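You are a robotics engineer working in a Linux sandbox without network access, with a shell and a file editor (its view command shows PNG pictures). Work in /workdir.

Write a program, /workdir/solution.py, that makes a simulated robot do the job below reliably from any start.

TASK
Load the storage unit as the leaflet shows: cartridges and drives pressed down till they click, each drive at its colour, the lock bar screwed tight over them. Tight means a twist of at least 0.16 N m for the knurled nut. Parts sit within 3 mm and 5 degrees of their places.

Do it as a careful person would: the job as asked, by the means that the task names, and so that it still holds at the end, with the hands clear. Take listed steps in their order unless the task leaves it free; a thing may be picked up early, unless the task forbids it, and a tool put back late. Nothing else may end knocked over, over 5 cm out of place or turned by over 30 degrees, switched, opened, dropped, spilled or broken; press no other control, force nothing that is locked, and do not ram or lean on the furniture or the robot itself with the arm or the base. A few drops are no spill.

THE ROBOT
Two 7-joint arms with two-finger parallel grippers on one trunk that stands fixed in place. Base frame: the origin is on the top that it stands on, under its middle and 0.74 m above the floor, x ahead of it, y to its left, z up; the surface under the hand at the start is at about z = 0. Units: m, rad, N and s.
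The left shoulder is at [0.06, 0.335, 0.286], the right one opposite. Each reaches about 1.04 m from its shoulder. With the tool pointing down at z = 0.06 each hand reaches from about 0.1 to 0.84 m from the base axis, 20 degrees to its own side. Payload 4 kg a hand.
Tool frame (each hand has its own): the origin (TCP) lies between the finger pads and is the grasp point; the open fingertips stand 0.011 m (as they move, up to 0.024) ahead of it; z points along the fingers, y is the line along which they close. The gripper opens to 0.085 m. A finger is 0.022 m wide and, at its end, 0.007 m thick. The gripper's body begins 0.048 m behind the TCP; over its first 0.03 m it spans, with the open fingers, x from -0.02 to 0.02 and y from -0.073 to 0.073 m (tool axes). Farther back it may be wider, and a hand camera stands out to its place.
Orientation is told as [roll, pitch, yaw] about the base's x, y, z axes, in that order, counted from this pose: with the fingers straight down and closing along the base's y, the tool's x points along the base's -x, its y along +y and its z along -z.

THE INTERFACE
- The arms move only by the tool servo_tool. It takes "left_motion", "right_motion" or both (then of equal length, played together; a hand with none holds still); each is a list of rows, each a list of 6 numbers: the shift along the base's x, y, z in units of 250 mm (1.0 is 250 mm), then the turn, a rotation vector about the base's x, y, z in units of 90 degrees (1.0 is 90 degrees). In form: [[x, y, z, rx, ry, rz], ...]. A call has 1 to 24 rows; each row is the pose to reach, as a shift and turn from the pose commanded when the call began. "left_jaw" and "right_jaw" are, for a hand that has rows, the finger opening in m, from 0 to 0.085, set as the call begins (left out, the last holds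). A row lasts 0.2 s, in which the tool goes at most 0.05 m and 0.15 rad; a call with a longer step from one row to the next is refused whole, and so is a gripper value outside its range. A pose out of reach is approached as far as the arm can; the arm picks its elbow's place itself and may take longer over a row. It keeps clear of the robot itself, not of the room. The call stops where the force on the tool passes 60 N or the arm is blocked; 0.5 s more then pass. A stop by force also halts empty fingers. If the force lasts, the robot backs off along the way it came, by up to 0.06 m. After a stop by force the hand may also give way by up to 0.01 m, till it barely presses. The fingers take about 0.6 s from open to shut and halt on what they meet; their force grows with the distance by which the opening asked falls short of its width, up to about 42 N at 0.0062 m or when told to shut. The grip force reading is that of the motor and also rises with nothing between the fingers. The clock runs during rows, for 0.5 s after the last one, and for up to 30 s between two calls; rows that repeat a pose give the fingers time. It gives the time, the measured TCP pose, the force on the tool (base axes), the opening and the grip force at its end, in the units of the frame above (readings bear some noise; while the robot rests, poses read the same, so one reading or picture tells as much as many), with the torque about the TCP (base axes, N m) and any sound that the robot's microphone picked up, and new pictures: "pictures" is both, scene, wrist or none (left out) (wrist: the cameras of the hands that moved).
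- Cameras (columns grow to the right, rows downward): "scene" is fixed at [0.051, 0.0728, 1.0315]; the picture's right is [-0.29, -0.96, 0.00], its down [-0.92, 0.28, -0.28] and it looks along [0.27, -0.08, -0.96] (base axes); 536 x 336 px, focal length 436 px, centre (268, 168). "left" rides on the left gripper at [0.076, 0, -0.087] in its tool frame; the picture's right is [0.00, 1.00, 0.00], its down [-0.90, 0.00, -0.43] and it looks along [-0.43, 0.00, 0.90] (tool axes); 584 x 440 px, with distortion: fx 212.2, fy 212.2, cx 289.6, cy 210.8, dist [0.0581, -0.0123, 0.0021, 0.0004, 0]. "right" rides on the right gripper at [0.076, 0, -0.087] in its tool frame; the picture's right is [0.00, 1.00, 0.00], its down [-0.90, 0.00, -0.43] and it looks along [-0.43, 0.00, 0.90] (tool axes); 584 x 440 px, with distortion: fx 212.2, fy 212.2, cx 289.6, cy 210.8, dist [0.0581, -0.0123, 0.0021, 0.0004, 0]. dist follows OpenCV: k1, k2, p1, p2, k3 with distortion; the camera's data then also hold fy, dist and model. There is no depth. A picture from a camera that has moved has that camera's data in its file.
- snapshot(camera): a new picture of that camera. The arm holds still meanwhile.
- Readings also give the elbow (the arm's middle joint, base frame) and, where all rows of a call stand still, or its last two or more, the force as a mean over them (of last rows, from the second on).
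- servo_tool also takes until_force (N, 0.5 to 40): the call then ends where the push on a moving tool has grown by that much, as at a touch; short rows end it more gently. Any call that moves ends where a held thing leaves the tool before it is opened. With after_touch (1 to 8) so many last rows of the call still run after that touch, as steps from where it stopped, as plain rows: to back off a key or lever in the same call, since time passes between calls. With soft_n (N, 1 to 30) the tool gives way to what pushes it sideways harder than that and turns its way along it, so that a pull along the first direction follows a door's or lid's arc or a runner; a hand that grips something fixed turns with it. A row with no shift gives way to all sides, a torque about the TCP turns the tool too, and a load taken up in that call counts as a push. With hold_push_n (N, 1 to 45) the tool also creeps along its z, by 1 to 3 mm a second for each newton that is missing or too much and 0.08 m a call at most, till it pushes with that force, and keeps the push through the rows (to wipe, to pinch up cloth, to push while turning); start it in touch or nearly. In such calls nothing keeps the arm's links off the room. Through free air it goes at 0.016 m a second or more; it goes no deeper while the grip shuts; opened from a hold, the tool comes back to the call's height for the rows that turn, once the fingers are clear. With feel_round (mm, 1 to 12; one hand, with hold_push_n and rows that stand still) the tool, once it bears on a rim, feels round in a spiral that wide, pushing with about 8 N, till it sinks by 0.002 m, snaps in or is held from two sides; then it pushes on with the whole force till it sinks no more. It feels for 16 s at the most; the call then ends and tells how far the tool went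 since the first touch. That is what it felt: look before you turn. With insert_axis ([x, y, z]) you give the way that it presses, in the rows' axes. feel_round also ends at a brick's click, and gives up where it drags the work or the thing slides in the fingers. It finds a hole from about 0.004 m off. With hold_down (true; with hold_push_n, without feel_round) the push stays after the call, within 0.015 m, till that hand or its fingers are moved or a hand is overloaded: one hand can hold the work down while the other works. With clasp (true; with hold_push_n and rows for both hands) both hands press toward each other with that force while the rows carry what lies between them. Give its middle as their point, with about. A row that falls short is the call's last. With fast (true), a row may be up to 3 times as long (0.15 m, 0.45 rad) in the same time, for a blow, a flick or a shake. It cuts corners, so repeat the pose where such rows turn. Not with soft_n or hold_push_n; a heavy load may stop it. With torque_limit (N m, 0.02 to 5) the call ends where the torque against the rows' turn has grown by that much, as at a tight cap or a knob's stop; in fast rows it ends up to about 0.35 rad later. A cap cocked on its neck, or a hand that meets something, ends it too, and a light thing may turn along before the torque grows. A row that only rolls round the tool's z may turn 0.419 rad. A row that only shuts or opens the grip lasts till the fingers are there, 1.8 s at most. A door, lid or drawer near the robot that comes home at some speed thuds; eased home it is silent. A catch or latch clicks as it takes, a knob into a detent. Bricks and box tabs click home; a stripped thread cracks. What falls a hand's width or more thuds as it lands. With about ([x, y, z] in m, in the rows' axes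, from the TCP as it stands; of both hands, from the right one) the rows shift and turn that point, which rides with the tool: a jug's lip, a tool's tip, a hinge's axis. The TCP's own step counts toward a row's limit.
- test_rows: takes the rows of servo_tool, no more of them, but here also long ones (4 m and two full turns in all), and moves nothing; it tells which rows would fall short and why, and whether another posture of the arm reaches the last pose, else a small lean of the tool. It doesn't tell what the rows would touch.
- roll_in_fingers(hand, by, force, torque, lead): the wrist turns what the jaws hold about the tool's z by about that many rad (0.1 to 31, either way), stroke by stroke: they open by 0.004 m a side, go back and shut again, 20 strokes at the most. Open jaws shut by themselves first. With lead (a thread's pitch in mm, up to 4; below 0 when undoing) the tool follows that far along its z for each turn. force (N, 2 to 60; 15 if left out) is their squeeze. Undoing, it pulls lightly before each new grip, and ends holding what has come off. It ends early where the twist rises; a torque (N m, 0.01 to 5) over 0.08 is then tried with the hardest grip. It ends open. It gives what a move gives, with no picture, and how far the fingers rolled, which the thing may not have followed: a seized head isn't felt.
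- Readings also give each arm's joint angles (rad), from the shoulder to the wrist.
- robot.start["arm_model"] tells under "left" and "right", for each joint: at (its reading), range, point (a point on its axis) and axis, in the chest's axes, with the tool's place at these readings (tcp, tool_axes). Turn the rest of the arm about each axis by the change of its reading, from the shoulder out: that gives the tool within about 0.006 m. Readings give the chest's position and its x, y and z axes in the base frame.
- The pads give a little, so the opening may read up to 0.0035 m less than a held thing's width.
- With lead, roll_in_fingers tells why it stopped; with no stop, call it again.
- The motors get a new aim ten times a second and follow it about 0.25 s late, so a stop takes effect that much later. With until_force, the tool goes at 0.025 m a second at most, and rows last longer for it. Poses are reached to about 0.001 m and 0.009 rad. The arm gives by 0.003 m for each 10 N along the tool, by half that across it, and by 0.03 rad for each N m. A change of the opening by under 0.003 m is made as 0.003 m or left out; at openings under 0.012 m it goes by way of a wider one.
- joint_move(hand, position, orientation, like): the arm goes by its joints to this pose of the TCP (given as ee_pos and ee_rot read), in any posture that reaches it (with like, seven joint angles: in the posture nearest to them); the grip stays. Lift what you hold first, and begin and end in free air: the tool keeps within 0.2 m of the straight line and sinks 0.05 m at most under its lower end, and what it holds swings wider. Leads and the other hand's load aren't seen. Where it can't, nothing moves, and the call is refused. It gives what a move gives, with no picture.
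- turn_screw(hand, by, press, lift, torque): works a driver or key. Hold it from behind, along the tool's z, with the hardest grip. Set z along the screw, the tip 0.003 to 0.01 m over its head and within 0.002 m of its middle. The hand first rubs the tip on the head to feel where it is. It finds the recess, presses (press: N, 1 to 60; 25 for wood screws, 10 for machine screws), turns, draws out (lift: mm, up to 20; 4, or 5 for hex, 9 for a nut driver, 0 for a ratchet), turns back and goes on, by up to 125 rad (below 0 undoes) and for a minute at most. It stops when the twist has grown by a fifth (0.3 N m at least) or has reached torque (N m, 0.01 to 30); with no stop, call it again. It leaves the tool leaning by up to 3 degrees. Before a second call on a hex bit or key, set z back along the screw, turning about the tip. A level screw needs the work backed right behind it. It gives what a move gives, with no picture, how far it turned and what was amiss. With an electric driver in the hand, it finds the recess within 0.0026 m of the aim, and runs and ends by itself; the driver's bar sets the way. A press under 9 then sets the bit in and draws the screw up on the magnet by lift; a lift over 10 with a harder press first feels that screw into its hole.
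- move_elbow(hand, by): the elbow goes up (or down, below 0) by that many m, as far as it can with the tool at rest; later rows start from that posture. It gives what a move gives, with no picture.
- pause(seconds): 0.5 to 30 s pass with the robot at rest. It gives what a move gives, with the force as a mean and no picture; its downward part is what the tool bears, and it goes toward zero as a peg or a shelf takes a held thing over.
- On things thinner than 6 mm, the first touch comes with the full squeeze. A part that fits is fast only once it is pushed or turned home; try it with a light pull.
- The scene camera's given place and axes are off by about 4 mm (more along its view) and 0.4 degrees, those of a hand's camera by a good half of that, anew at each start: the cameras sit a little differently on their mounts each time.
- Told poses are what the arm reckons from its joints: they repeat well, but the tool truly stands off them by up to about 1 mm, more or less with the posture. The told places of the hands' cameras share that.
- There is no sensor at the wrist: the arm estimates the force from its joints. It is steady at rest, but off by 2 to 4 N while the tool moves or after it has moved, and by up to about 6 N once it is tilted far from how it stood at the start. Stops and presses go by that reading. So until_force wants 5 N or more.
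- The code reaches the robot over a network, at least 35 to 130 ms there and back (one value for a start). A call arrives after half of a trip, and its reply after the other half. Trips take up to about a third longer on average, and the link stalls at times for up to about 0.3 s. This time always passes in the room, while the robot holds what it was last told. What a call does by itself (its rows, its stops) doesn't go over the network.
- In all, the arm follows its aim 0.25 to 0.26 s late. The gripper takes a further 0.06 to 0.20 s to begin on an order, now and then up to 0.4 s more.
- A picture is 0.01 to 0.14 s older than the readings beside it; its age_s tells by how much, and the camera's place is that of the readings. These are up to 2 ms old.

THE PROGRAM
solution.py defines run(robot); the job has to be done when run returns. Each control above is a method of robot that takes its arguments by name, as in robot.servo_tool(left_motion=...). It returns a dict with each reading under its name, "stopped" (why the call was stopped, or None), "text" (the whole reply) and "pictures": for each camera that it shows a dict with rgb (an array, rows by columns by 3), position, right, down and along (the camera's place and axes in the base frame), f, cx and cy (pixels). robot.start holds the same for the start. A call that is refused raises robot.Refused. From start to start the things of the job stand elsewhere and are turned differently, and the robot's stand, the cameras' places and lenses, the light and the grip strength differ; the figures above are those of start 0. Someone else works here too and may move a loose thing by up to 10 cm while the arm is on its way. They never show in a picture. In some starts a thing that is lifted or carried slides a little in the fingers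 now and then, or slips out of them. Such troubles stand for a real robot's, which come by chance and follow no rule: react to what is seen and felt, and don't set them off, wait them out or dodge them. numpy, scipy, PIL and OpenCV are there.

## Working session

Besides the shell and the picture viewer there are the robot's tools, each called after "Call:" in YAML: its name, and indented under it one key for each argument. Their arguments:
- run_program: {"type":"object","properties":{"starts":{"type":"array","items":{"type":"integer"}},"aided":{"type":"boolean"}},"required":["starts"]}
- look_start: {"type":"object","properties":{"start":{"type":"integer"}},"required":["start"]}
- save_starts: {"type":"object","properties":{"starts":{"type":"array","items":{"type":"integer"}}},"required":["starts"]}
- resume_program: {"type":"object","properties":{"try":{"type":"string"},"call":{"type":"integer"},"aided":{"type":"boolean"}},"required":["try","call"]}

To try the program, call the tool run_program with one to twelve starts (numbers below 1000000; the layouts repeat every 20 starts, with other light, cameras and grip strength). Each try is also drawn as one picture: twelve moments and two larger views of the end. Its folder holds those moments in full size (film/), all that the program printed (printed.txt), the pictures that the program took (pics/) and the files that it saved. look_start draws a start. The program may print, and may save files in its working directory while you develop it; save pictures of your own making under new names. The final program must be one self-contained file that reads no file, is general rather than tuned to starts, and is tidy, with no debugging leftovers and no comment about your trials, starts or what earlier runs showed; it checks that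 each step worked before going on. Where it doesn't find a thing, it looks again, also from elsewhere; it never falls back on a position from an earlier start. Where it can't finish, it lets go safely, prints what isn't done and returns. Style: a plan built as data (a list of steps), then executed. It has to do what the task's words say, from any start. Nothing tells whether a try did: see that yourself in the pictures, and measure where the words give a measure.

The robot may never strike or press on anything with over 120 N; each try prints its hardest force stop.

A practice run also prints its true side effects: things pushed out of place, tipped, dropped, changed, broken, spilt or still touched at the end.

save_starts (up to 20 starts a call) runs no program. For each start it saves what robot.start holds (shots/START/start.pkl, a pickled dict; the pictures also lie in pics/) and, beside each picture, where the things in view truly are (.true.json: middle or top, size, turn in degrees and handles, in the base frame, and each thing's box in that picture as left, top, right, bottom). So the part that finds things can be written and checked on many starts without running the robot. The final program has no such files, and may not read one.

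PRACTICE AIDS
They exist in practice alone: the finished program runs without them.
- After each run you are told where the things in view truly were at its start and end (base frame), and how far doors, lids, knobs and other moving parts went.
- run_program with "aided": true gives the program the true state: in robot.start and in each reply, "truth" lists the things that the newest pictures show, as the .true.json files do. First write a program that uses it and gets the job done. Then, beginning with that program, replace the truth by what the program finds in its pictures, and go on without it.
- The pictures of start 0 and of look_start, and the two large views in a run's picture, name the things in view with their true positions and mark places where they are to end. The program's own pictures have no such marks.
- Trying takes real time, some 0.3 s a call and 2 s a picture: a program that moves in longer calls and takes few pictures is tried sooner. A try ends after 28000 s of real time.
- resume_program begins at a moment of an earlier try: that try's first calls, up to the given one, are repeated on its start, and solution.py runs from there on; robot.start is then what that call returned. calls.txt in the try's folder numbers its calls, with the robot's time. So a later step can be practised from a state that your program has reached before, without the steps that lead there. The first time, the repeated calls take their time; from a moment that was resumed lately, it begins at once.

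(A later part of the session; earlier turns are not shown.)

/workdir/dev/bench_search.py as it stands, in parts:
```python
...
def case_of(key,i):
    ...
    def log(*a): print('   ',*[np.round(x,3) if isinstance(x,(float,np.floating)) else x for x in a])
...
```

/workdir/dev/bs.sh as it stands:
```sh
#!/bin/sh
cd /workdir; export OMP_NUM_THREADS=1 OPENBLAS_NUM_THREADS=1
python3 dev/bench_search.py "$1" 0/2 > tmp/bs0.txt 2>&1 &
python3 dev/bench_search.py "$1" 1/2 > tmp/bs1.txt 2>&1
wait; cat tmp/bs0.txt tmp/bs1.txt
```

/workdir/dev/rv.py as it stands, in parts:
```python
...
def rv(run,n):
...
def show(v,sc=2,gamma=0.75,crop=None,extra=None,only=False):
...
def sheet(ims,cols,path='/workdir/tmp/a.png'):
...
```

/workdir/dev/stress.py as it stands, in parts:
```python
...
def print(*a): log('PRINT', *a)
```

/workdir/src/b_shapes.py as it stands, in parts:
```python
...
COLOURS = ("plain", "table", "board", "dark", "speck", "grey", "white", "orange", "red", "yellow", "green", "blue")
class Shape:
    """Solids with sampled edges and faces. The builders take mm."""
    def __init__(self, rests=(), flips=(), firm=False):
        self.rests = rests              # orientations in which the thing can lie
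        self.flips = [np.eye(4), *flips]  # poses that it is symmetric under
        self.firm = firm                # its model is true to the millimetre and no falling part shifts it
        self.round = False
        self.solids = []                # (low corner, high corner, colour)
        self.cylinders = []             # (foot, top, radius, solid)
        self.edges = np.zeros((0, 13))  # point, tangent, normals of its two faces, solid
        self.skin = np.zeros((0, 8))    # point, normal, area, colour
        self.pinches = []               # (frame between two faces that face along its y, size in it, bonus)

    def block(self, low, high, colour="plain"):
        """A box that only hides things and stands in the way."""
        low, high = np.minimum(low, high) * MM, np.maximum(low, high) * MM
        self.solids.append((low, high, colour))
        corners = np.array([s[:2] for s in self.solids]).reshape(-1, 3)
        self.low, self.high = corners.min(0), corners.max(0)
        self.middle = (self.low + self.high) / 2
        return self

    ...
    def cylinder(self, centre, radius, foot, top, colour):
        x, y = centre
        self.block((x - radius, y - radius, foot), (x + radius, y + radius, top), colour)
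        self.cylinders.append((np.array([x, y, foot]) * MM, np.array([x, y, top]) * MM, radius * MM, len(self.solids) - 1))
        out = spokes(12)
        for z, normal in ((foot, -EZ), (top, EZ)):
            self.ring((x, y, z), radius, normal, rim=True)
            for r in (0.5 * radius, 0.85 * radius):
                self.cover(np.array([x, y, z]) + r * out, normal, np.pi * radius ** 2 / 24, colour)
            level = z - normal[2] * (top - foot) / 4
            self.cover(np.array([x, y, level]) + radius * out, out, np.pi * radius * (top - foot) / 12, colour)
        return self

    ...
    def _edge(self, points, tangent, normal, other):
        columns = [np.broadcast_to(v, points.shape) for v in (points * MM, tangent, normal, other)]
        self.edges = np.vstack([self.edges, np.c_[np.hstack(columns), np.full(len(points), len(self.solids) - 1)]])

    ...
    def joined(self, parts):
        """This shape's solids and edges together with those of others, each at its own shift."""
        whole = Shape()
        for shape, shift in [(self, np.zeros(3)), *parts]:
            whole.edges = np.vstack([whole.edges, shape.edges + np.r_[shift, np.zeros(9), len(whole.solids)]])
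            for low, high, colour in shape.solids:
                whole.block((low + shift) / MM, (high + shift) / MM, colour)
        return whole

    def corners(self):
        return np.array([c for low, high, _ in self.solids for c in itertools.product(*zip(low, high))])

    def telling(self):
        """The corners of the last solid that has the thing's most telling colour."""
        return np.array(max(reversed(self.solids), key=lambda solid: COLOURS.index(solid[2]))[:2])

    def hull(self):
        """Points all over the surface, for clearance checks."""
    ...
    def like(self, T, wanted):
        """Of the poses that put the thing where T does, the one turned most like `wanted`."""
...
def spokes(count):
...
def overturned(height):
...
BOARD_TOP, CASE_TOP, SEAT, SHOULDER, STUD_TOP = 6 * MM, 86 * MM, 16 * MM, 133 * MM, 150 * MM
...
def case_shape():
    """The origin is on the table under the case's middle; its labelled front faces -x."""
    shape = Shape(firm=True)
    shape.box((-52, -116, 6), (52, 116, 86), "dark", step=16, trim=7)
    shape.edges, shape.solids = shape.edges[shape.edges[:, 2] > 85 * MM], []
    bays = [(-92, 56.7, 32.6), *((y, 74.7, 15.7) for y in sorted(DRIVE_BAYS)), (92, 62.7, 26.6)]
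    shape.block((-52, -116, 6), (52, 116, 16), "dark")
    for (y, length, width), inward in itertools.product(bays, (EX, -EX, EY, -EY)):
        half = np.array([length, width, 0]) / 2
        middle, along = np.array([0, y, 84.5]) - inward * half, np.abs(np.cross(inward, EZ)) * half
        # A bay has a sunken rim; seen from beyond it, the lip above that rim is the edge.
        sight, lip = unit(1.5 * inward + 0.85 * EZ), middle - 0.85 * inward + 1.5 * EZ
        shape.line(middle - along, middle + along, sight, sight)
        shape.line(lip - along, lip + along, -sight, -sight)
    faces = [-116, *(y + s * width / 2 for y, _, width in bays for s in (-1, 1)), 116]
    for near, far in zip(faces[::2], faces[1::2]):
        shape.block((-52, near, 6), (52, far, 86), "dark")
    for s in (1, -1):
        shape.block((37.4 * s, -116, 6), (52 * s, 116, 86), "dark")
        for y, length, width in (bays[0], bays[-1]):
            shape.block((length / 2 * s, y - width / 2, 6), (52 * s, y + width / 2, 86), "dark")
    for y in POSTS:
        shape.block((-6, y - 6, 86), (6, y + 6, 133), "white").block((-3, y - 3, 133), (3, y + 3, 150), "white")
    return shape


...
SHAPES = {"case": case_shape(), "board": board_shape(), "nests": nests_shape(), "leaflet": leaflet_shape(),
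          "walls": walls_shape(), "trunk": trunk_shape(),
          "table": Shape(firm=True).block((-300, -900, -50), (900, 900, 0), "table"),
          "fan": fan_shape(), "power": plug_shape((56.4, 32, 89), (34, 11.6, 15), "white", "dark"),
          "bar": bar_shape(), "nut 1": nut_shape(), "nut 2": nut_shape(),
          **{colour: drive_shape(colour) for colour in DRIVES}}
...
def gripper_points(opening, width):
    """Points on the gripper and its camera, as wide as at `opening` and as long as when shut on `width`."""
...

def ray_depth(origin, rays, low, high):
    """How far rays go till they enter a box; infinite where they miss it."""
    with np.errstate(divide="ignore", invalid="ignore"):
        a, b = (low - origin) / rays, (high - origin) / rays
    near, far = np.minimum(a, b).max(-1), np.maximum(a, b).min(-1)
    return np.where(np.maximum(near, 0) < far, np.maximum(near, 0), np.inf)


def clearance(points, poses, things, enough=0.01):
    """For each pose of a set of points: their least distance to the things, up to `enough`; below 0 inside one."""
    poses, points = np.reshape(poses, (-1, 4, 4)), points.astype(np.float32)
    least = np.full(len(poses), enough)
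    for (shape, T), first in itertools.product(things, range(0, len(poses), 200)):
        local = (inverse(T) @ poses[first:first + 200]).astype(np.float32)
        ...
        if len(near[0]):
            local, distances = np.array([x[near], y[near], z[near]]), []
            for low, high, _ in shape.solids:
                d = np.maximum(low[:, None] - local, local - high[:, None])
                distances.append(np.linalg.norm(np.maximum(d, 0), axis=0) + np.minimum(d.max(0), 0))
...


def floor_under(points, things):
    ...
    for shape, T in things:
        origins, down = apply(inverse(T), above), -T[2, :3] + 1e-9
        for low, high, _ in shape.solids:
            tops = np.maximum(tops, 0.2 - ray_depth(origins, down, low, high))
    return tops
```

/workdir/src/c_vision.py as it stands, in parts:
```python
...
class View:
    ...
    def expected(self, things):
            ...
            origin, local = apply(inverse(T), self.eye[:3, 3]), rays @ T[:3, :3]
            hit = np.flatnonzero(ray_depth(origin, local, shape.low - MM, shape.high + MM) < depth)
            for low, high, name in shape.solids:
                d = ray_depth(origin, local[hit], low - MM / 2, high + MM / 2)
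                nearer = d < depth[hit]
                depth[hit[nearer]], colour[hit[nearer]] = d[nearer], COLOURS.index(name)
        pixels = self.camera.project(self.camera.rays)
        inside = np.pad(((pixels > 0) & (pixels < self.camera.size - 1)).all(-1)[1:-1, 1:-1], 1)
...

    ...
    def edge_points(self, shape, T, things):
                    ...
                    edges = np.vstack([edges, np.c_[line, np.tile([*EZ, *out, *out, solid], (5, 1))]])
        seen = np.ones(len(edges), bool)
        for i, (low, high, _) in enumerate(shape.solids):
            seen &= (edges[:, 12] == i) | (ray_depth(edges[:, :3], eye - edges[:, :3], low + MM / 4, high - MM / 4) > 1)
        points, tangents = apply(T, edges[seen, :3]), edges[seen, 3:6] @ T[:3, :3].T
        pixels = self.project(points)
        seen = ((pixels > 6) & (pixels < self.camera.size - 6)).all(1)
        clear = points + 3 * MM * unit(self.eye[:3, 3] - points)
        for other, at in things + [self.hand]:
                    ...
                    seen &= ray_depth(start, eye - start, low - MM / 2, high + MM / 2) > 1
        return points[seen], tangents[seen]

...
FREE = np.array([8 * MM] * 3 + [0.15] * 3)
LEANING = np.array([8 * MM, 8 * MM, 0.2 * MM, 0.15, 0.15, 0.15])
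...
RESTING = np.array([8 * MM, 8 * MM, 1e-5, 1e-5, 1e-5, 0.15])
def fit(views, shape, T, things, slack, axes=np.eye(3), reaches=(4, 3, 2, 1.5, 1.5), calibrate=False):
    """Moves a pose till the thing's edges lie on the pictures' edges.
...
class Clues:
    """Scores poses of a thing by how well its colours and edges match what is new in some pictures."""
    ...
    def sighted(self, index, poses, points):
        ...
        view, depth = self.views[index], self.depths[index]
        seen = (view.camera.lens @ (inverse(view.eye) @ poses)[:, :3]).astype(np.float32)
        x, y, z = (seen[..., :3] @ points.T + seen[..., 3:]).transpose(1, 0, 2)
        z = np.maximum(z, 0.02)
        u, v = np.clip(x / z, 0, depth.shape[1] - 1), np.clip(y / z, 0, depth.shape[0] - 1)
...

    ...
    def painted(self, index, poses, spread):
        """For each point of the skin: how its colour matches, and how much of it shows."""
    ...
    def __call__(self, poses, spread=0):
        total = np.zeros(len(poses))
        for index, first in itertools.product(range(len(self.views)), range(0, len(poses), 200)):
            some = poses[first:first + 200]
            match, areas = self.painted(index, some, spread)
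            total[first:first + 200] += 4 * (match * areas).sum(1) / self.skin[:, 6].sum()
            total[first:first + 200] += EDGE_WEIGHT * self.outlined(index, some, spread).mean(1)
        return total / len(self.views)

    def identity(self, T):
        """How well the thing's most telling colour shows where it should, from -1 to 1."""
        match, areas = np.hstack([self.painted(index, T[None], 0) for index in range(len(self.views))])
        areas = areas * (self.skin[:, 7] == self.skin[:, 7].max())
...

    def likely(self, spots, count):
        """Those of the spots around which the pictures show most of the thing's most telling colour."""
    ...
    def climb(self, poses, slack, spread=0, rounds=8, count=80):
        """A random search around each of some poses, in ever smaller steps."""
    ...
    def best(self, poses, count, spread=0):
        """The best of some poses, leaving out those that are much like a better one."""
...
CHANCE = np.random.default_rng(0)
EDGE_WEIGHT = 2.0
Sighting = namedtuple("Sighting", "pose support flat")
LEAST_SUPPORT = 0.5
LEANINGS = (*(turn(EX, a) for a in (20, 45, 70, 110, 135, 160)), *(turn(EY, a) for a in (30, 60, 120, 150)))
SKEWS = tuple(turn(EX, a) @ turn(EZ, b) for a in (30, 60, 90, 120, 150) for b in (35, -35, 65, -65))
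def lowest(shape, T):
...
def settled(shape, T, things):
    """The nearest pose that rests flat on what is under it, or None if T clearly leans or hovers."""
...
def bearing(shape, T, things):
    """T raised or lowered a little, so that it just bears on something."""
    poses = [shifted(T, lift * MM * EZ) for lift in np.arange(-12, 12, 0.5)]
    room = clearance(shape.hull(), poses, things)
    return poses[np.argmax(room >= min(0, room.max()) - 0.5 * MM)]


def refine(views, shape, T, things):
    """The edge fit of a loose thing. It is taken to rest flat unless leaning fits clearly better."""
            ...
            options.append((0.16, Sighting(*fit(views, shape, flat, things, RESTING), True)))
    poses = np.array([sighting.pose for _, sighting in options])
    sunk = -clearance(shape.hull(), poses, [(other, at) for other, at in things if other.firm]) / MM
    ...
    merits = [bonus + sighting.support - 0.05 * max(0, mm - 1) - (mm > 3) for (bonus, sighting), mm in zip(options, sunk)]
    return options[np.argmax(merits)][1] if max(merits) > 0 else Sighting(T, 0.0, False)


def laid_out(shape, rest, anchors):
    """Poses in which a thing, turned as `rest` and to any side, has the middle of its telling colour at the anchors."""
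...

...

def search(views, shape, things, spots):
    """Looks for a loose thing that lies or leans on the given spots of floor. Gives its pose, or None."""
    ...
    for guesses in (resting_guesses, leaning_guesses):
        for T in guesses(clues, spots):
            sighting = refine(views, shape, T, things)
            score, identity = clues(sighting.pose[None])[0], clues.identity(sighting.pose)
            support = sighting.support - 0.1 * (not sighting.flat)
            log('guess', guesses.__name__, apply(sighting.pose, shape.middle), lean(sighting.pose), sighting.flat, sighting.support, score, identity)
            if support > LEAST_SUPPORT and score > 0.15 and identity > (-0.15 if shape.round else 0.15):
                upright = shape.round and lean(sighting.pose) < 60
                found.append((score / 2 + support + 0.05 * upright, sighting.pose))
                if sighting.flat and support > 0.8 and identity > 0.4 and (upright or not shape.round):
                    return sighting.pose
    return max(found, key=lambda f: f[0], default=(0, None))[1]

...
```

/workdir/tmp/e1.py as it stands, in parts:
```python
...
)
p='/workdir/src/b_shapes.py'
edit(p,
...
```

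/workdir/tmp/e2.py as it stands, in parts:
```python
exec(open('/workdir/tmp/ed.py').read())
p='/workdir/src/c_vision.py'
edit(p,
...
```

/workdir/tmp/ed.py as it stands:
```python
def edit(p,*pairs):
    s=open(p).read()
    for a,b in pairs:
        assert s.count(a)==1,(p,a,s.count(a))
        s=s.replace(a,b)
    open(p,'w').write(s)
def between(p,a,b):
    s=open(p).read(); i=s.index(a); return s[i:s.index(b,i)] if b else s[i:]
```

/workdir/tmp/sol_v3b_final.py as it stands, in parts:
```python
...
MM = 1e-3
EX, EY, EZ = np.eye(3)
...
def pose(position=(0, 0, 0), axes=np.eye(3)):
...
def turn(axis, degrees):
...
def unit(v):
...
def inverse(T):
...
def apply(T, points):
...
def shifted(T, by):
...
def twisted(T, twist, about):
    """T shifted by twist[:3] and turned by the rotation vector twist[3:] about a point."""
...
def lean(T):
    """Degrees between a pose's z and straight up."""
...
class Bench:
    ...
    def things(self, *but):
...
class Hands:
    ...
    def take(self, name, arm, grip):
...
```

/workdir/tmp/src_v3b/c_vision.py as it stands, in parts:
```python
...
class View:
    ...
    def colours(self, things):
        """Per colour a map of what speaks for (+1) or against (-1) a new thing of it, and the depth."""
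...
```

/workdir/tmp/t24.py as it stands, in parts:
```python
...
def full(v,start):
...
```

View /workdir/tmp/a.png

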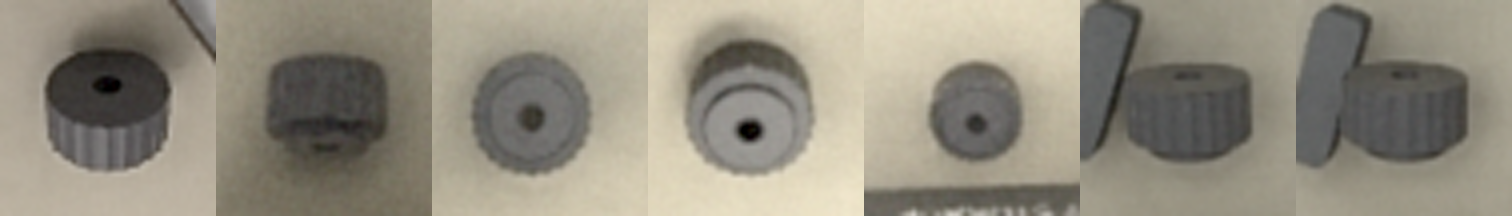

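```bash
cd /workdir && cat > tmp/t33.py <<'E'
import sys; _a=sys.argv[1:]; sys.argv=['','x']; __name__='x'
exec(open('dev/bench_search.py').read())
def K(s):
    r,n=s.split(':'); return next(k for k in D if k[0].endswith('start'+r) and k[1]==int(n))
def err(sh,A,T): A=sh.like(A,T); return np.linalg.norm(apply(A,sh.corners())-apply(T,sh.corners()),axis=1).mean()*1e3
for s in _a:
    e,V,b=case_of(K(s.split('/')[0]),int(s.split('/')[1])); sh=SHAPES[e['name']]; th=b.things(); C=Clues(V,sh,th); T=e['T']
    point=np.mean([apply(v.eye,(0,0,0.3)) for v in V],0); grid=np.arange(-.3,.3,7*MM); spots=np.stack(np.meshgrid(point[0]+grid,point[1]+grid,[0.0]),-1).reshape(-1,3)
    an=C.likely(np.vstack([spots+z*EZ for z in np.arange(7*MM,0.25,7*MM)]),3000); d=np.linalg.norm(an-apply(T,sh.telling().mean(0)),axis=1)
    print(s,e['name'],'first anchor<8mm',np.argmax(d<0.008),'true sc',[round(C(T[None],k)[0],2) for k in (0,1,2,3,4)])
    P=np.concatenate([laid_out(sh,r,an[:70]) for r in sh.rests+LEANINGS+SKEWS]); r=C.best(P,40,3)
    def rep(tag,r,k): E=[err(sh,A,T) for A in r]; sc=C(np.array(r),k); i=np.argmin(E); print('   ',tag,'best err %.0f rank %d sc %.2f | top sc %.2f err %.0f'%(E[i],(sc>sc[i]).sum(),sc[i],sc.max(),E[sc.argmax()]))
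    rep('rough',r,3); wide=FREE*(1,1,1,1.5,1.5,1.5); r=C.climb(r,wide,3,6); rep('climb',r,3); r=C.best(r,15,1); rep('best',r,1); r=C.climb(r,wide/2,1); rep('fine',r,1)
E
export OMP_NUM_THREADS=1; python3 tmp/t33.py 101:75/0 109:18/0 109:124/0 100:21/0 108:125/1 102:77/0 108:80/0
```

```text
101:75/0 red first anchor<8mm 58 true sc [np.float64(0.84), np.float64(0.89), np.float64(1.0), np.float64(0.98), np.float64(1.0)]
    rough best err 8 rank 0 sc 1.01 | top sc 1.01 err 8
    climb best err 6 rank 1 sc 1.16 | top sc 1.16 err 8
    best best err 6 rank 0 sc 1.03 | top sc 1.03 err 6
    fine best err 6 rank 1 sc 1.04 | top sc 1.05 err 6
109:18/0 power first anchor<8mm 0 true sc [np.float64(0.58), np.float64(0.53), np.float64(0.6), np.float64(0.54), np.float64(0.56)]
    rough best err 87 rank 27 sc 0.17 | top sc 0.22 err 117
    climb best err 98 rank 9 sc 0.27 | top sc 0.30 err 117
    best best err 111 rank 0 sc 0.09 | top sc 0.09 err 111
    fine best err 111 rank 0 sc 0.11 | top sc 0.11 err 111
109:124/0 blue first anchor<8mm 89 true sc [np.float64(0.69), np.float64(0.69), np.float64(0.77), np.float64(0.74), np.float64(0.75)]
    rough best err 18 rank 0 sc 0.67 | top sc 0.67 err 18
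    climb best err 12 rank 0 sc 0.84 | top sc 0.84 err 12
    best best err 12 rank 0 sc 0.75 | top sc 0.75 err 12
    fine best err 11 rank 0 sc 0.76 | top sc 0.76 err 11
100:21/0 power first anchor<8mm 516 true sc [np.float64(0.41), np.float64(0.42), np.float64(0.51), np.float64(0.49), np.float64(0.54)]
    rough best err 71 rank 25 sc 0.43 | top sc 0.50 err 101
    climb best err 75 rank 16 sc 0.51 | top sc 0.55 err 99
    best best err 75 rank 0 sc 0.32 | top sc 0.32 err 75
    fine best err 74 rank 0 sc 0.33 | top sc 0.33 err 74
108:125/1 blue first anchor<8mm 1 true sc [np.float64(0.47), np.float64(0.47), np.float64(0.71), np.float64(0.7), np.float64(0.84)]
    rough best err 7 rank 1 sc 0.55 | top sc 0.60 err 10
    climb best err 2 rank 23 sc 0.71 | top sc 0.74 err 6
    best best err 2 rank 0 sc 0.48 | top sc 0.48 err 2
    fine best err 2 rank 0 sc 0.50 | top sc 0.50 err 2
102:77/0 blue first anchor<8mm 257 true sc [np.float64(0.91), np.float64(0.89), np.float64(1.03), np.float64(0.96), np.float64(1.01)]
    rough best err 98 rank 11 sc 0.67 | top sc 1.08 err 101
    climb best err 99 rank 35 sc 0.72 | top sc 1.25 err 120
    best best err 99 rank 4 sc 0.47 | top sc 1.05 err 122
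    fine best err 99 rank 4 sc 0.49 | top sc 1.09 err 121
108:80/0 red first anchor<8mm 6 true sc [np.float64(0.4), np.float64(0.39), np.float64(0.51), np.float64(0.5), np.float64(0.59)]
    rough best err 4 rank 1 sc 0.49 | top sc 0.58 err 14
    climb best err 5 rank 11 sc 0.57 | top sc 0.64 err 13
    best best err 7 rank 0 sc 0.41 | top sc 0.41 err 7
    fine best err 2 rank 0 sc 0.45 | top sc 0.45 err 2
```

```bash
cd /workdir && cat > tmp/e3.py <<'E'
exec(open('/workdir/tmp/ed.py').read())
p='/workdir/src/c_vision.py'
edit(p,
(between(p,'def refine(','    poses = np.array([sighting.pose'),
'''def refine(views, shape, T, things, doubt=False):
    """The edge fit of a loose thing. It is taken to rest flat unless leaning fits clearly better.

    With `doubt` it may be the other way up. A nut always may, and it also looks much the same
    when it is tilted to the other side of the line of sight.
    """
    options = []
    for way_up in (T, T @ overturned(shape.high[2] / MM))[:1 + (doubt or shape.round)]:
        starts = [twisted(way_up, np.r_[0, 0, 0, 0.55 * axis], apply(T, shape.middle)) for axis in spokes(6) if shape.round]
        free, support = max((fit(views, shape, start, things, FREE, reaches=(5, 4, 3, 2, 1.5, 1.5))
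                             for start in [way_up] + starts), key=lambda f: f[1])
        options.append((0, Sighting(free, support, False)))
        leaning = free
        for _ in range(2):
            leaning, support = fit(views, shape, bearing(shape, leaning, things), things, LEANING, reaches=(3, 2, 1.5))
        options.append((0.05, Sighting(leaning, support, False)))
        for start in (way_up, free):
            flat = settled(shape, start, things)
            if flat is not None:
                # An overturned nut shows all the edges of an upright one, and its collar besides.
                bonus = 0.16 + 0.12 * (shape.round and lean(flat) > 135)
                options.append((bonus, Sighting(*fit(views, shape, flat, things, RESTING), True)))
'''),
(between(p,'def laid_out(','def search('),
'''def laid_out(shape, rest, anchors, count):
    """Poses in which a thing, turned as `rest` and to any side, has its telling colour at some of the anchors."""
    batches, odds = [], 1 / (np.arange(len(anchors)) + count / 3)
    for yaw in np.arange(0, 360 if abs(rest[2, 2]) < 0.99 else 1 if shape.round else 180, 15):
        chosen = CHANCE.choice(anchors, min(count, len(anchors)), replace=False, p=odds / odds.sum())
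        batch = np.tile(pose(axes=turn(EZ, yaw) @ rest), (len(chosen), 1, 1))
        batch[:, :3, 3] = chosen - batch[0, :3, :3] @ shape.telling().mean(0)
        batches.append(batch)
    return np.concatenate(batches)


def resting_guesses(clues, spots):
    """Poses that rest flat on the spots."""
    shape, batches = clues.shape, []
    for rest in shape.rests:
        height = -lowest(shape, pose(-rest @ shape.telling().mean(0), rest))
        count = 4000 if shape.round and abs(rest[2, 2]) > 0.99 else 150
        batches.append(laid_out(shape, rest, clues.likely(spots + height * EZ, count), count))
    rough = clues.best(np.concatenate(batches), 30, 2)
    return clues.best(clues.climb(clues.climb(rough, RESTING, 2, 4, 40), RESTING / 3, 0, 4, 40), 6)


def leaning_guesses(clues, spots):
    """Poses that are turned any way, anywhere over the spots."""
    shape = clues.shape
    heights = np.arange(7 * MM, CASE_TOP + 0.05 + np.ptp(shape.corners(), axis=0).max(), 7 * MM)
    anchors = clues.likely(np.vstack([spots * (1, 1, 0) + z * EZ for z in heights]), 600)
    turns = LEANINGS if shape.round else LEANINGS + SKEWS
    rough = clues.best(np.concatenate([laid_out(shape, rest, anchors, 100) for rest in shape.rests + turns]), 40, 3)
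    wide = FREE * (1, 1, 1, 1.5, 1.5, 1.5)
    return clues.best(clues.climb(clues.best(clues.climb(rough, wide, 2, 6), 15, 1), wide / 2, 0, 10), 6)


'''),
('''            sighting = refine(views, shape, T, things)
            score''','''            sighting = refine(views, shape, T, things, doubt=True)
            score'''),
('''            if support > LEAST_SUPPORT and score > 0.15 and identity > (-0.15 if shape.round else 0.15):
                upright = shape.round and lean(sighting.pose) < 60
                found.append((score / 2 + support + 0.05 * upright, sighting.pose))
                if sighting.flat and support > 0.8 and identity > 0.4 and (upright or not shape.round):
                    return sighting.pose
''','''            if support > (LEAST_SUPPORT if identity > 0.4 else 0.7) and score > 0.2 and identity > -0.4:
                found.append((score / 3 + support, sighting.pose))
                if sighting.flat and support > 0.85 and identity > 0.4:
                    return sighting.pose
'''),
('self.painted(index, T[None], 0) for index','self.painted(index, T[None], 2) for index'),
('EDGE_WEIGHT = 2.0','EDGE_WEIGHT = 3.5'),
)
E
python3 tmp/e3.py; dev/bs.sh '51:29|72:94|101:36|101:75|102:193|103:48|108:125|109:18|109:124|110:30|111:1|66:40|100:21|102:77|103:183|107:39|108:80'
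```

```text
51:29 fan z35 t96 | vis0.5 NONE 13s (true: sup0.90 sc0.46 id-0.39) | vis0.9 ok 17s
102:193 nut 2 z93 t0 | vis0.8 ok 24s | vis0.8 NONE 18s (true: sup0.73 sc0.30 id0.02)
103:48 green z64 t17 | vis0.6 NONE 20s (true: sup0.62 sc0.03 id0.05) | vis1.1 NONE 27s (true: sup0.72 sc0.81 id0.66)
108:125 blue z70 t29 | vis1.0 ok 27s | vis1.2 NONE 19s (true: sup0.53 sc0.59 id0.77)
110:30 fan z19 t90 | vis0.7 NONE 14s (true: sup0.98 sc0.75 id-0.33) | vis1.1 ok 2s
111:134 nut 2 z17 t90 | vis1.3 WRONG 7mm 0 30s (true: sup0.77 sc0.34 id0.44) | vis1.6 ok 35s
17 of 24 475s
66:40 fan z35 t96 | vis0.5 NONE 14s (true: sup0.89 sc0.45 id-0.74) | vis0.9 ok 9s
100:21 power z133 t12 | vis1.2 NONE 19s (true: sup0.76 sc0.61 id0.56) | vis1.7 ok 16s
103:183 nut 1 z13 t180 | vis1.2 ok 3s | vis1.5 WRONG 1mm 0 6s (true: sup0.90 sc1.45 id0.84)
108:80 red z68 t22 | vis0.6 WRONG 3mm 159 17s (true: sup0.60 sc0.46 id0.70)
111:126 nut 2 z17 t90 | vis1.3 WRONG 7mm 0 35s (true: sup0.75 sc0.31 id0.32) | vis1.9 ok 39s
12 of 17 263s
```

```bash
cd /workdir && export OMP_NUM_THREADS=1 OPENBLAS_NUM_THREADS=1; python3 -m cProfile -s tottime dev/bench_search.py '111:126|101:75' 0/1 2>&1 | head -24 | cut -c1-150
```

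```text
101:75 red z63 t19 | vis1.1 ok 21s | vis1.2 WRONG 2mm 0 23s (true: sup0.96 sc1.23 id0.95)
111:126 nut 2 z17 t90 | vis1.3 WRONG 7mm 0 33s (true: sup0.75 sc0.31 id0.32) | vis1.9 ok 39s
2 of 4 123s
         27634128 function calls (27599419 primitive calls) in 124.238 seconds

   Ordered by: internal time

   ncalls  tottime  percall  cumtime  percall filename:lineno(function)
  1717735   20.773    0.000   20.773    0.000 {method 'reduce' of 'numpy.ufunc' objects}
   632039   14.895    0.000   35.765    0.000 b_shapes.py:306(ray_depth)
    10104    9.882    0.001   54.712    0.005 c_vision.py:139(edge_points)
    18192    7.790    0.000   11.298    0.001 c_vision.py:249(sighted)
    28938    5.276    0.000    5.276    0.000 {remap}
    67944    3.501    0.000    6.317    0.000 c_vision.py:19(project)
    36402    3.497    0.000    3.497    0.000 {method 'take' of 'numpy.ndarray' objects}
   456792    2.985    0.000    3.083    0.000 a_head.py:51(apply)
     9628    2.714    0.000   14.975    0.002 c_vision.py:167(edge_offsets)
   425439    2.684    0.000    5.744    0.000 a_head.py:47(inverse)
      668    2.563    0.004   82.767    0.124 c_vision.py:190(fit)
   239996    2.151    0.000    4.476    0.000 _linalg.py:2623(norm)
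     6006    1.970    0.000    9.952    0.002 c_vision.py:271(outlined)
    18144    1.703    0.000    2.873    0.000 c_vision.py:259(facing)
   471999    1.669    0.000    2.299    0.000 _twodim_base_impl.py:176(eye)
      250    1.585    0.006    2.529    0.010 b_shapes.py:314(clearance)
```

```bash
cd /workdir && cat > tmp/e4.py <<'E'
exec(open('/workdir/tmp/ed.py').read())
p='/workdir/src/b_shapes.py'
edit(p,
(between(p,'def ray_depth(','def clearance('),
'''def ray_depth(origins, rays, boxes, margin=0.0):
    """For each box and ray: how far the ray goes till it enters the box; infinite where it misses."""
    origins, slowness = np.atleast_2d(origins), 1 / (np.atleast_2d(rays) + 1e-12)
    near, far = 0, np.inf
    for i in range(3):
        a = (boxes[:, :1, i] - margin - origins[:, i]) * slowness[:, i]
        b = (boxes[:, 1:, i] + margin - origins[:, i]) * slowness[:, i]
        near, far = np.maximum(near, np.minimum(a, b)), np.minimum(far, np.maximum(a, b))
    return np.where(near < far, near, np.inf)


'''),
('''        origins, down = apply(inverse(T), above), -T[2, :3] + 1e-9
        for low, high, _ in shape.solids:
            tops = np.maximum(tops, 0.2 - ray_depth(origins, down, low, high))
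''','''        tops = np.maximum(tops, 0.2 - ray_depth(apply(inverse(T), above), -T[2, :3], shape.boxes).min(0))
'''),
('''        self.solids = []                # (low corner, high corner, colour)
''','''        self.boxes = np.zeros((0, 2, 3))    # low and high corner of each solid
        self.colours = []
'''),
('''        low, high = np.minimum(low, high) * MM, np.maximum(low, high) * MM
        self.solids.append((low, high, colour))
        corners = np.array([s[:2] for s in self.solids]).reshape(-1, 3)
        self.low, self.high = corners.min(0), corners.max(0)
''','''        self.boxes = np.r_[self.boxes, [np.sort([low, high], axis=0) * MM]]
        self.colours.append(COLOURS.index(colour))
        self.low, self.high = self.boxes.min((0, 1)), self.boxes.max((0, 1))
'''),
('radius * MM, len(self.solids) - 1))','radius * MM, len(self.boxes) - 1))'),
('np.full(len(points), len(self.solids) - 1)','np.full(len(points), len(self.boxes) - 1)'),
('''np.zeros(9), len(whole.solids)]])
            for low, high, colour in shape.solids:
                whole.block((low + shift) / MM, (high + shift) / MM, colour)
''','''np.zeros(9), len(whole.boxes)]])
            for box in shape.boxes:
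                whole.block(*(box + shift) / MM)
'''),
('for low, high, _ in self.solids for c in itertools.product(*zip(low, high))','for box in self.boxes for c in itertools.product(*box.T)'),
('return np.array(max(reversed(self.solids), key=lambda solid: COLOURS.index(solid[2]))[:2])','return self.boxes[np.flatnonzero(np.equal(self.colours, max(self.colours)))[-1]]'),
('''            for low, high, _ in shape.solids:
                d = np.maximum(low[:, None]''','''            for low, high in shape.boxes:
                d = np.maximum(low[:, None]'''),
('''    shape.box((-52, -116, 6), (52, 116, 86), "dark", step=16, trim=7)
    shape.edges, shape.solids = shape.edges[shape.edges[:, 2] > 85 * MM], []
''','''    outline = Shape().box((-52, -116, 6), (52, 116, 86), "dark", step=16, trim=7)
    shape.edges, shape.skin = outline.edges[outline.edges[:, 2] > 85 * MM], outline.skin
'''),
)
p='/workdir/src/c_vision.py'
edit(p,
('''            hit = np.flatnonzero(ray_depth(origin, local, shape.low - MM, shape.high + MM) < depth)
            for low, high, name in shape.solids:
                d = ray_depth(origin, local[hit], low - MM / 2, high + MM / 2)
                nearer = d < depth[hit]
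                depth[hit[nearer]], colour[hit[nearer]] = d[nearer], COLOURS.index(name)
''','''            hit = np.flatnonzero(ray_depth(origin, local, np.array([[shape.low, shape.high]]), MM)[0] < depth)
            depths = ray_depth(origin, local[hit], shape.boxes, MM / 2)
            colour[hit] = np.where(depths.min(0) < depth[hit], np.take(shape.colours, depths.argmin(0)), colour[hit])
            depth[hit] = np.minimum(depth[hit], depths.min(0))
'''),
('''        seen = np.ones(len(edges), bool)
        for i, (low, high, _) in enumerate(shape.solids):
            seen &= (edges[:, 12] == i) | (ray_depth(edges[:, :3], eye - edges[:, :3], low + MM / 4, high - MM / 4) > 1)
''','''        own = edges[:, 12] == np.arange(len(shape.boxes))[:, None]
        seen = (own | (ray_depth(edges[:, :3], eye - edges[:, :3], shape.boxes, -MM / 4) > 1)).all(0)
'''),
(between(p,'        clear = points + 3 * MM','        return points[seen], tangents[seen]'),
'''        camera = self.eye[:3, 3]
        clear = points + 3 * MM * unit(camera - points)
        for other, at in things + [self.hand]:
            start, eye = (clear - at[:3, 3]) @ at[:3, :3], (camera - at[:3, 3]) @ at[:3, :3]
            span = np.vstack([start, eye])
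            between = ((other.boxes[:, 0] < span.max(0) + MM) & (other.boxes[:, 1] > span.min(0) - MM)).all(1)
            if between.any():
                seen &= (ray_depth(start, eye - start, other.boxes[between], MM / 2) > 1).all(0)
'''),
)
E
python3 tmp/e4.py; grep -n "solids" src/*.py dev/*.py | grep -v '"""'; export OMP_NUM_THREADS=1 OPENBLAS_NUM_THREADS=1; python3 -m cProfile -s tottime dev/bench_search.py '101:75' 0/1 v 2>&1 | head -44 | cut -c1-150
```

```text
dev/load.py:33:        for low,high,_ in shape.solids:
dev/meas.py:31:def occl(X,t,solids,e=0.15):
dev/meas.py:33:    for lo,hi in solids:
 TRUE 0 [0.365 0.119 0.063] 19.15837507711031
    guess resting_guesses [0.364 0.123 0.064] 0.0 True 0.421 1.02 0.859
    guess resting_guesses [0.366 0.174 0.115] 90.0 True 0.338 0.512 0.67
    guess resting_guesses [0.357 0.072 0.113] 90.0 True 0.275 0.366 0.669
    guess resting_guesses [0.389 0.173 0.115] 90.0 True 0.239 0.363 0.728
    guess resting_guesses [ 0.539 -0.117  0.065] 0.81 False 0.456 0.233 -0.871
    guess resting_guesses [0.4   0.088 0.043] 90.0 False 0.0 0.11 0.081
    guess leaning_guesses [0.365 0.119 0.063] 19.094 False 0.936 1.232 0.939
    guess leaning_guesses [0.358 0.091 0.081] 50.94 False 0.0 0.817 0.948
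    guess leaning_guesses [0.358 0.181 0.076] 93.022 False 0.356 -0.221 -0.815
    guess leaning_guesses [0.367 0.085 0.086] 59.928 False 0.0 0.677 0.77
    search red (array([0.365, 0.119, 0.063]), np.float64(19.093523404667433))
 TRUE 1 [0.365 0.119 0.063] 19.15837507711031
    guess resting_guesses [0.366 0.129 0.064] 0.0 False 0.0 1.081 0.891
    guess resting_guesses [0.369 0.073 0.112] 90.0 True 0.4 0.283 0.482
    guess resting_guesses [0.356 0.076 0.115] 90.0 False 0.0 0.377 0.504
    guess resting_guesses [0.365 0.175 0.115] 90.0 True 0.499 0.255 0.514
    guess resting_guesses [0.389 0.173 0.115] 90.0 True 0.401 -0.332 -0.503
    guess resting_guesses [0.375 0.132 0.052] 90.0 False 0.0 0.19 -0.149
    guess leaning_guesses [0.366 0.118 0.064] 0.0 True 0.602 0.46 0.494
    search red (array([0.366, 0.118, 0.064]), np.float64(2.699869328381916e-06))
101:75 red z63 t19 | vis1.1 ok 20s | vis1.2 WRONG 2mm 0 19s (true: sup0.96 sc1.23 id0.95)
1 of 2 41s
         4255407 function calls (4238664 primitive calls) in 41.784 seconds

   Ordered by: internal time

   ncalls  tottime  percall  cumtime  percall filename:lineno(function)
    10986    6.740    0.001    9.904    0.001 c_vision.py:249(sighted)
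    22125    3.271    0.000    3.271    0.000 {method 'take' of 'numpy.ndarray' objects}
   207657    2.780    0.000    2.780    0.000 {method 'reduce' of 'numpy.ufunc' objects}
    12919    2.703    0.000    2.783    0.000 b_shapes.py:306(ray_depth)
     5967    2.692    0.000    2.692    0.000 {remap}
     1986    1.925    0.001    6.345    0.003 c_vision.py:138(edge_points)
     3636    1.655    0.000    8.157    0.002 c_vision.py:271(outlined)
    10962    1.422    0.000    2.322    0.000 c_vision.py:259(facing)
      106    1.259    0.012    1.893    0.018 b_shapes.py:317(clearance)
    13902    1.042    0.000    1.702    0.000 c_vision.py:19(project)
     3690    1.034    0.000    8.992    0.002 c_vision.py:264(painted)
     1980    1.025    0.001    6.060    0.003 c_vision.py:167(edge_offsets)
    52688    0.867    0.000    0.867    0.000 _methods.py:98(_clip)
    77531    0.771    0.000    0.771    0.000 {method 'astype' of 'numpy.ndarray' objects}
      153    0.765    0.005   16.009    0.105 c_vision.py:190(fit)
    34084    0.624    0.000    1.412    0.000 _linalg.py:2623(norm)
```

```bash
cd /workdir && cat > tmp/e5.py <<'E'
exec(open('/workdir/tmp/ed.py').read())
p='/workdir/src/c_vision.py'
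edit(p,
('''        seen = (view.camera.lens @ (inverse(view.eye) @ poses)[:, :3]).astype(np.float32)
        x, y, z = (seen[..., :3] @ points.T + seen[..., 3:]).transpose(1, 0, 2)
''','''        rows = np.hstack(view.camera.lens @ inverse(view.eye)[:3] @ poses).reshape(-1, 4).astype(np.float32)
        x, y, z = (rows @ np.c_[points, np.ones(len(points))].astype(np.float32).T).reshape(3, len(poses), -1)
'''),
('''    return options[np.argmax(merits)][1] if''','''    log('options', [(round(lean(s.pose)), s.flat, round(float(s.support), 2), round(mm)) for (_, s), mm in zip(options, sunk)])
    return options[np.argmax(merits)][1] if'''),
('range(0, len(poses), 200)):\n            some = poses[first:first + 200]','range(0, len(poses), 100)):\n            some = poses[first:first + 100]'),
('total[first:first + 200] += 4','total[first:first + 100] += 4'),
('total[first:first + 200] += EDGE','total[first:first + 100] += EDGE'),
)
E
python3 tmp/e5.py; sed -i 's/for low,high,_ in shape.solids/for low,high in shape.boxes/' dev/load.py; export OMP_NUM_THREADS=1 OPENBLAS_NUM_THREADS=1; python3 dev/bench_search.py '101:75' 0/1 v 2>&1 | grep -B1 "leaning\|TRUE\|^101"| cut -c1-250
```

```text
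 TRUE 0 [0.365 0.119 0.063] 19.15837507711031
--
    options [(19, False, 0.94, 0), (26, False, 0.6, 7), (0, True, 0.37, 3), (0, True, 0.4, 2), (162, False, 0.68, -3), (161, False, 0.87, 8), (180, True, 0.36, 2), (180, True, 0.39, 2)]
    guess leaning_guesses [0.365 0.119 0.063] 19.094 False 0.936 1.232 0.939
    options [(52, False, 0.32, 10), (51, False, 0.39, 10), (129, False, 0.36, 8), (124, False, 0.45, 10)]
    guess leaning_guesses [0.358 0.091 0.081] 50.94 False 0.0 0.817 0.948
    options [(83, False, 0.33, -10), (81, False, 0.24, -10), (95, False, 0.36, -10), (93, False, 0.36, -10)]
    guess leaning_guesses [0.358 0.181 0.076] 93.022 False 0.356 -0.221 -0.815
    options [(58, False, 0.35, 17), (63, False, 0.28, 13), (124, False, 0.35, 13), (129, False, 0.48, 10)]
    guess leaning_guesses [0.367 0.085 0.086] 59.928 False 0.0 0.677 0.77
    search red (array([0.365, 0.119, 0.063]), np.float64(19.093523404667433))
 TRUE 1 [0.365 0.119 0.063] 19.15837507711031
--
    options [(16, False, 0.73, 3), (18, False, 0.79, 8), (0, True, 0.59, 1), (0, True, 0.6, 1), (162, False, 0.73, 3), (161, False, 0.88, 8), (180, True, 0.56, 2), (180, True, 0.59, 2)]
    guess leaning_guesses [0.366 0.118 0.064] 0.0 True 0.602 0.46 0.494
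--
    options [(19, False, 0.96, 0), (19, False, 0.69, 7), (0, True, 0.56, 2), (0, True, 0.58, 3)]
101:75 red z63 t19 | vis1.1 ok 19s | vis1.2 WRONG 2mm 0 18s (true: sup0.96 sc1.23 id0.95)
```

```bash
cd /workdir && cat > tmp/e6.py <<'E'
exec(open('/workdir/tmp/ed.py').read())
p='/workdir/src/c_vision.py'
edit(p,
('''    poses = [shifted(T, lift * MM * EZ) for lift in np.arange(-12, 12, 0.5)]
    room = clearance(shape.hull(), poses, things)
''','''    poses = [shifted(T, lift * MM * EZ) for lift in np.arange(-12, 12, 0.5)]
    under = [(other, at) for other, at in things if other.firm or clearance(shape.hull(), poses, [(other, at)]).max() > 0]
    room = clearance(shape.hull(), poses, under)
'''),
(between(p,'def refine(','        options.append((0, Sighting(free'),
'''def free_fit(views, shape, T, things):
    """The edge fit of a thing that may be turned any way, begun anew nearby while it fits only fairly."""
    middle = apply(T, shape.middle)
    # A round thing looks much the same when it is tilted to the other side of the line of sight.
    starts = [T] + [twisted(T, np.r_[0, 0, 0, 0.55 * axis], middle) for axis in spokes(6) if shape.round]
    best = max((fit(views, shape, start, things, FREE) for start in starts), key=lambda f: f[1])
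    for _ in range(0 if shape.round else 8):
        if 0.4 < best[1] < 0.85:
            start = twisted(best[0], CHANCE.normal(size=6) * FREE / 4, middle)
            best = max(best, fit(views, shape, start, things, FREE), key=lambda f: f[1])
    return best


def refine(views, shape, T, things, doubt=False):
    """The edge fit of a loose thing. It is taken to rest flat unless leaning fits clearly better.

    With `doubt` it may also be the other way up, as a nut always may.
    """
    options = []
    for way_up in (T, T @ overturned(shape.high[2] / MM))[:1 + (doubt or shape.round)]:
        free, support = free_fit(views, shape, way_up, things)
'''),
("""    log('options', [(round(lean(s.pose)), s.flat, round(float(s.support), 2), round(mm)) for (_, s), mm in zip(options, sunk)])
""",""),
('''            sighting = refine(views, shape, T, things, doubt=True)
''','''            sighting = refine(views, shape, T, things, doubt=True)
'''),
('''    return clues.best(clues.climb(clues.climb(rough, RESTING, 2, 4, 40), RESTING / 3, 0, 4, 40), 6)''',
'''    return clues.best(clues.climb(clues.climb(rough, RESTING, 2, 4, 40), RESTING / 3, 0, 4, 40), 6)'''),
('''        for T in guesses(clues, spots):
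''','''        poses = np.array(guesses(clues, spots))
        scores = clues(poses, 1)
        for T in poses[scores > max(0.15, scores.max() / 2)]:
'''),
)
E
python3 tmp/e6.py; dev/bs.sh ''
```

```text
Still running in the background as job /tmp/bash_jobs.1000/e4d9e9785972 (pid 6814).
```

```bash
cd /workdir && awk '{t=$1+0} t>=1290 && t<=1830' runs/015_start103/log.txt | grep -v " case \| aim " | sed 's/ c[0-9]* / /' | cut -c1-170 | head -70
```

```text
1304s p109 search blue None
1342s p112 search blue [[0.356 0.021 0.140] 17.8]
1342s p112 refresh blue 3 [0.011 -0.007 -0.091] 17.8 0.892 0.862 False
1364s p112 move blue left direct [1 0] 2.2 0.085 [0.000 0.000 90.7] lift 0.251
1367s p114 refresh nut 1 2 [1.1 0.563 -0.000] 0.000 0.972 0.959 True
1367s p114 refresh blue 2 [-0.134 0.489 1.1] 17.5 0.964 0.970 False
1374s p114 reach False [-0.293 0.033 0.399]
1374s p114 gap 74.1 73.8
1379s p115 hold blue [0.217 0.004 1.9] [-0.062 0.603 -0.011] 0.965
1384s p116 hold blue [0.331 -0.020 0.110] [-0.003 0.245 -0.023] 0.981
1391s p116 lowered [-0.469 -11.9 16.3] 
1404s p117 pressed 30 -1.1 [ snap]
1404s p117 RESULT blue*:ok [[[0.355 0.008 0.074] 0]]
1410s p117 move yellow left direct [1 0] 2.2 0.082 [0.000 0.000 90.7] lift 0.277
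1413s p119 refresh yellow 2 [-0.295 0.009 -0.001] 0.000 0.940 0.963 True
1413s p119 refresh nut 1 2 [-1.5 -0.734 0.000] 0.000 0.959 0.973 True
1413s p119 refresh nut 2 2 [-0.374 -0.219 -0.000] 0.000 0.952 0.944 True
1421s p119 reach False [-0.518 -0.023 -0.358]
1422s p119 gap 74.1 73.8
1432s p119 DROP yellow 23 25 [0.355 -0.014 0.277]
1432s p119 PRINT yellow: it slipped out of the fingers
1456s p122 in place yellow [0.054 0.259 8.0] 0.231 0.273
1489s p125 search yellow [[0.467 0.010 0.043] 90.0]
1489s p125 refresh yellow 1 [0.132 0.014 -0.000] 90.0 0.856 0.868 True
1524s p125 move yellow left [via [0.475 0.460 0.043] 90.0] [3 90] 2.2 0.029 [-2.2 0.000 58.0] lift 0.155
1528s p127 refresh yellow 2 [-1.1 0.299 -0.000] 90.0 0.866 0.732 True
1534s p127 reach False [-0.260 0.322 -0.105]
1535s p127 gap 15.3 15.0
1542s p127 STOP stopped in row 17 (left hand): the held thing left the tool; the commanded pose is now the measured one
1542s p127 HEARD thud
1542s p127 PRINT yellow: it slipped out of the fingers
1566s p130 in place yellow [0.091 0.268 8.8] 0.066 0.257
1600s p133 search yellow [[0.474 0.353 0.043] 90.0]
1600s p133 refresh yellow 3 [0.012 0.003 0.000] 90.0 0.884 0.925 True
1616s p133 move yellow left [via [0.475 0.162 0.006] 0.000] [2 -60] 2.1 0.029 [-13.7 0.000 62.2] lift 0.118
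1625s p135 reach False [0.091 0.363 -0.305]
1626s p135 gap 15.3 15.0
1634s p135 STOP stopped in row 17 (left hand): the arm was blocked (upper arm on something outside); the commanded pose is now the measured one
1634s p135 PRINT yellow: the left hand was stopped on its way
1634s p135 TEST left hand would fall short: row 3, 4 (row 3: joint 4 at its end (1 is at the shoulder); short by 0.163 m and 2.269 rad; another posture of the arm reaches
1634s p135 TEST left hand would fall short: row 3, 4 (row 3: joint 4 at its end (1 is at the shoulder); short by 0.158 m and 1.763 rad; another posture of the arm reaches
1637s p135 STOP stopped in row 3 (left hand): the arm was blocked (upper arm on something outside); the commanded pose is now the measured one
1638s p135 STOP stopped in row 2 (left hand): the arm was blocked (upper arm on something outside); the commanded pose is now the measured one
1671s p138 in place yellow [0.073 0.235 9.2] 0.099 0.241
1700s p141 search yellow [[0.442 0.214 0.019] 86.4]
1700s p141 refresh yellow 3 [0.004 -0.001 0.002] 86.4 0.828 0.717 False
1721s p141 move yellow left [via [0.475 0.402 0.006] 0.000] [1 -60] 2.0 0.085 [0.000 12.7 61.3] lift 0.117
1724s p143 refresh nut 1 1 [0.030 0.596 -0.000] 0.000 0.936 0.936 True
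1724s p143 refresh yellow 2 [-0.334 -0.477 -0.006] 86.1 0.908 0.898 False
1729s p143 reach True [0.846 0.463 13.1]
1729s p143 PRINT yellow: the fingers met something
1767s p146 move yellow left [via [0.475 0.402 0.006] 0.000] [1 -60] 2.0 0.085 [0.000 12.7 61.3] lift 0.117
1770s p148 refresh nut 1 1 [0.115 -0.607 0.000] 0.000 0.923 0.910 True
1770s p148 refresh yellow 2 [-0.094 -0.019 0.126] 86.0 0.919 0.895 False
1776s p148 reach True [0.365 0.404 12.7]
1776s p148 PRINT yellow: the fingers met something
1813s p151 move yellow left [via [0.475 0.402 0.006] 0.000] [1 -60] 2.0 0.085 [0.000 12.7 61.3] lift 0.117
1817s p153 refresh nut 1 1 [-0.068 0.243 -0.000] 0.000 0.935 0.935 True
1817s p153 refresh yellow 2 [0.187 -0.269 -0.707] 86.4 0.885 0.867 False
1822s p153 reach True [0.552 1.1 13.0]
1822s p153 PRINT yellow: the fingers met something
1822s p153 RESULT yellow*:FAIL [[[0.442 0.212 0.019] 87]]
```

```bash
cd /workdir && cat > tmp/t34.py <<'E'
exec(open('/workdir/dev/rv.py').read())
v=rv('015_start103',148); v0=rv('015_start103',147); b=v.bench; sh=SHAPES['yellow']; T=b.loose['yellow']
names={id(s):n for n,s in SHAPES.items()}
print(T.round(3)); print(v.tool.round(3))
for dz in (0.06,0.07,0.08,0.09,0.1,0.11):
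    tool=shifted(v.tool,-dz*EZ); print(dz,tool[2,3].round(3),[(names[id(s)],round(clearance(gripper_points(0.085,0.074),tool,[(s,A)],0.03)[0]*1e3)) for s,A in b.things() if clearance(gripper_points(0.085,0.074),tool,[(s,A)],0.03)[0]<0.03])
sheet([show(v0,1),show(v,1)],2)
E
python3 tmp/t34.py; ls runs/015_start103 | grep -v pkl; grep -n "177[0-9]\.\|17[0-9][0-9] s" runs/015_start103/calls.txt | tail -22 | cut -c1-250 | head -8
```

```text
[[ 0.665  0.091 -0.741  0.485]
 [-0.744  0.    -0.668  0.252]
 [-0.061  0.996  0.068  0.015]
 [ 0.     0.     0.     1.   ]]
[[ 0.685  0.667  0.293  0.44 ]
 [ 0.579 -0.743  0.335  0.212]
 [ 0.441 -0.06  -0.895  0.073]
 [ 0.     0.     0.     1.   ]]
0.06 0.013 [('table', -8), ('board', -3), ('nests', -2), ('case', -1), ('yellow', 3), ('fan', 0)]
0.07 0.003 [('table', -18), ('board', -3), ('nests', -3), ('case', -3), ('yellow', -7), ('fan', 0)]
0.08 -0.007 [('table', -25), ('board', -3), ('nests', -2), ('case', -5), ('yellow', -5), ('fan', -3)]
0.09 -0.017 [('table', -25), ('board', -3), ('nests', -3), ('case', -6), ('yellow', -7), ('fan', -4)]
0.1 -0.027 [('table', -25), ('board', -3), ('nests', -3), ('case', -6), ('yellow', -7), ('fan', -11)]
0.11 -0.037 [('table', -25), ('board', -3), ('nests', -2), ('case', -8), ('yellow', -6), ('fan', -11), ('red', 28)]
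calls.txt
film
film.png
log.txt
pics
printed.txt
solution.py
860:860 1770.3 s servo_tool
861:861 1771.9 s servo_tool
862:862 1772.7 s servo_tool
863:863 1773.5 s servo_tool
864:864 1775.7 s servo_tool
865:865 1777.8 s servo_tool
```

View /workdir/tmp/a.png

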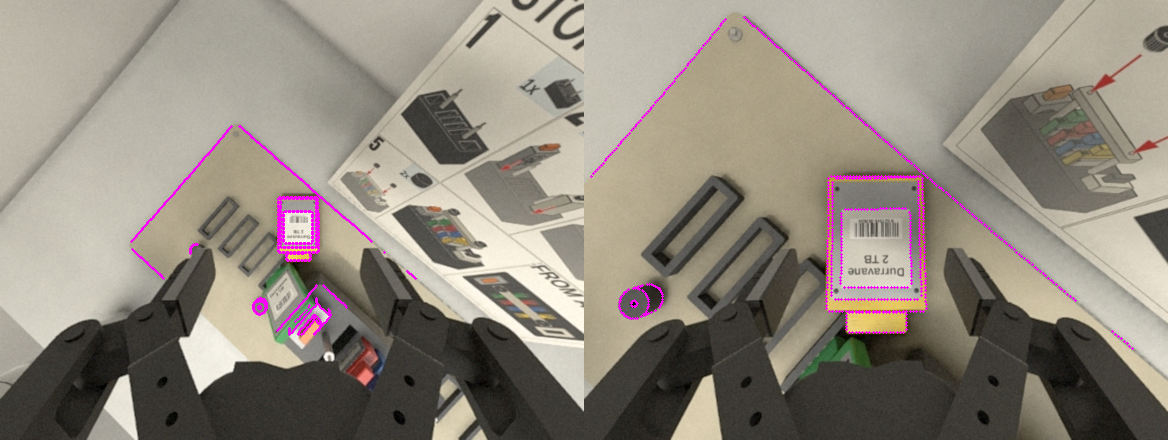

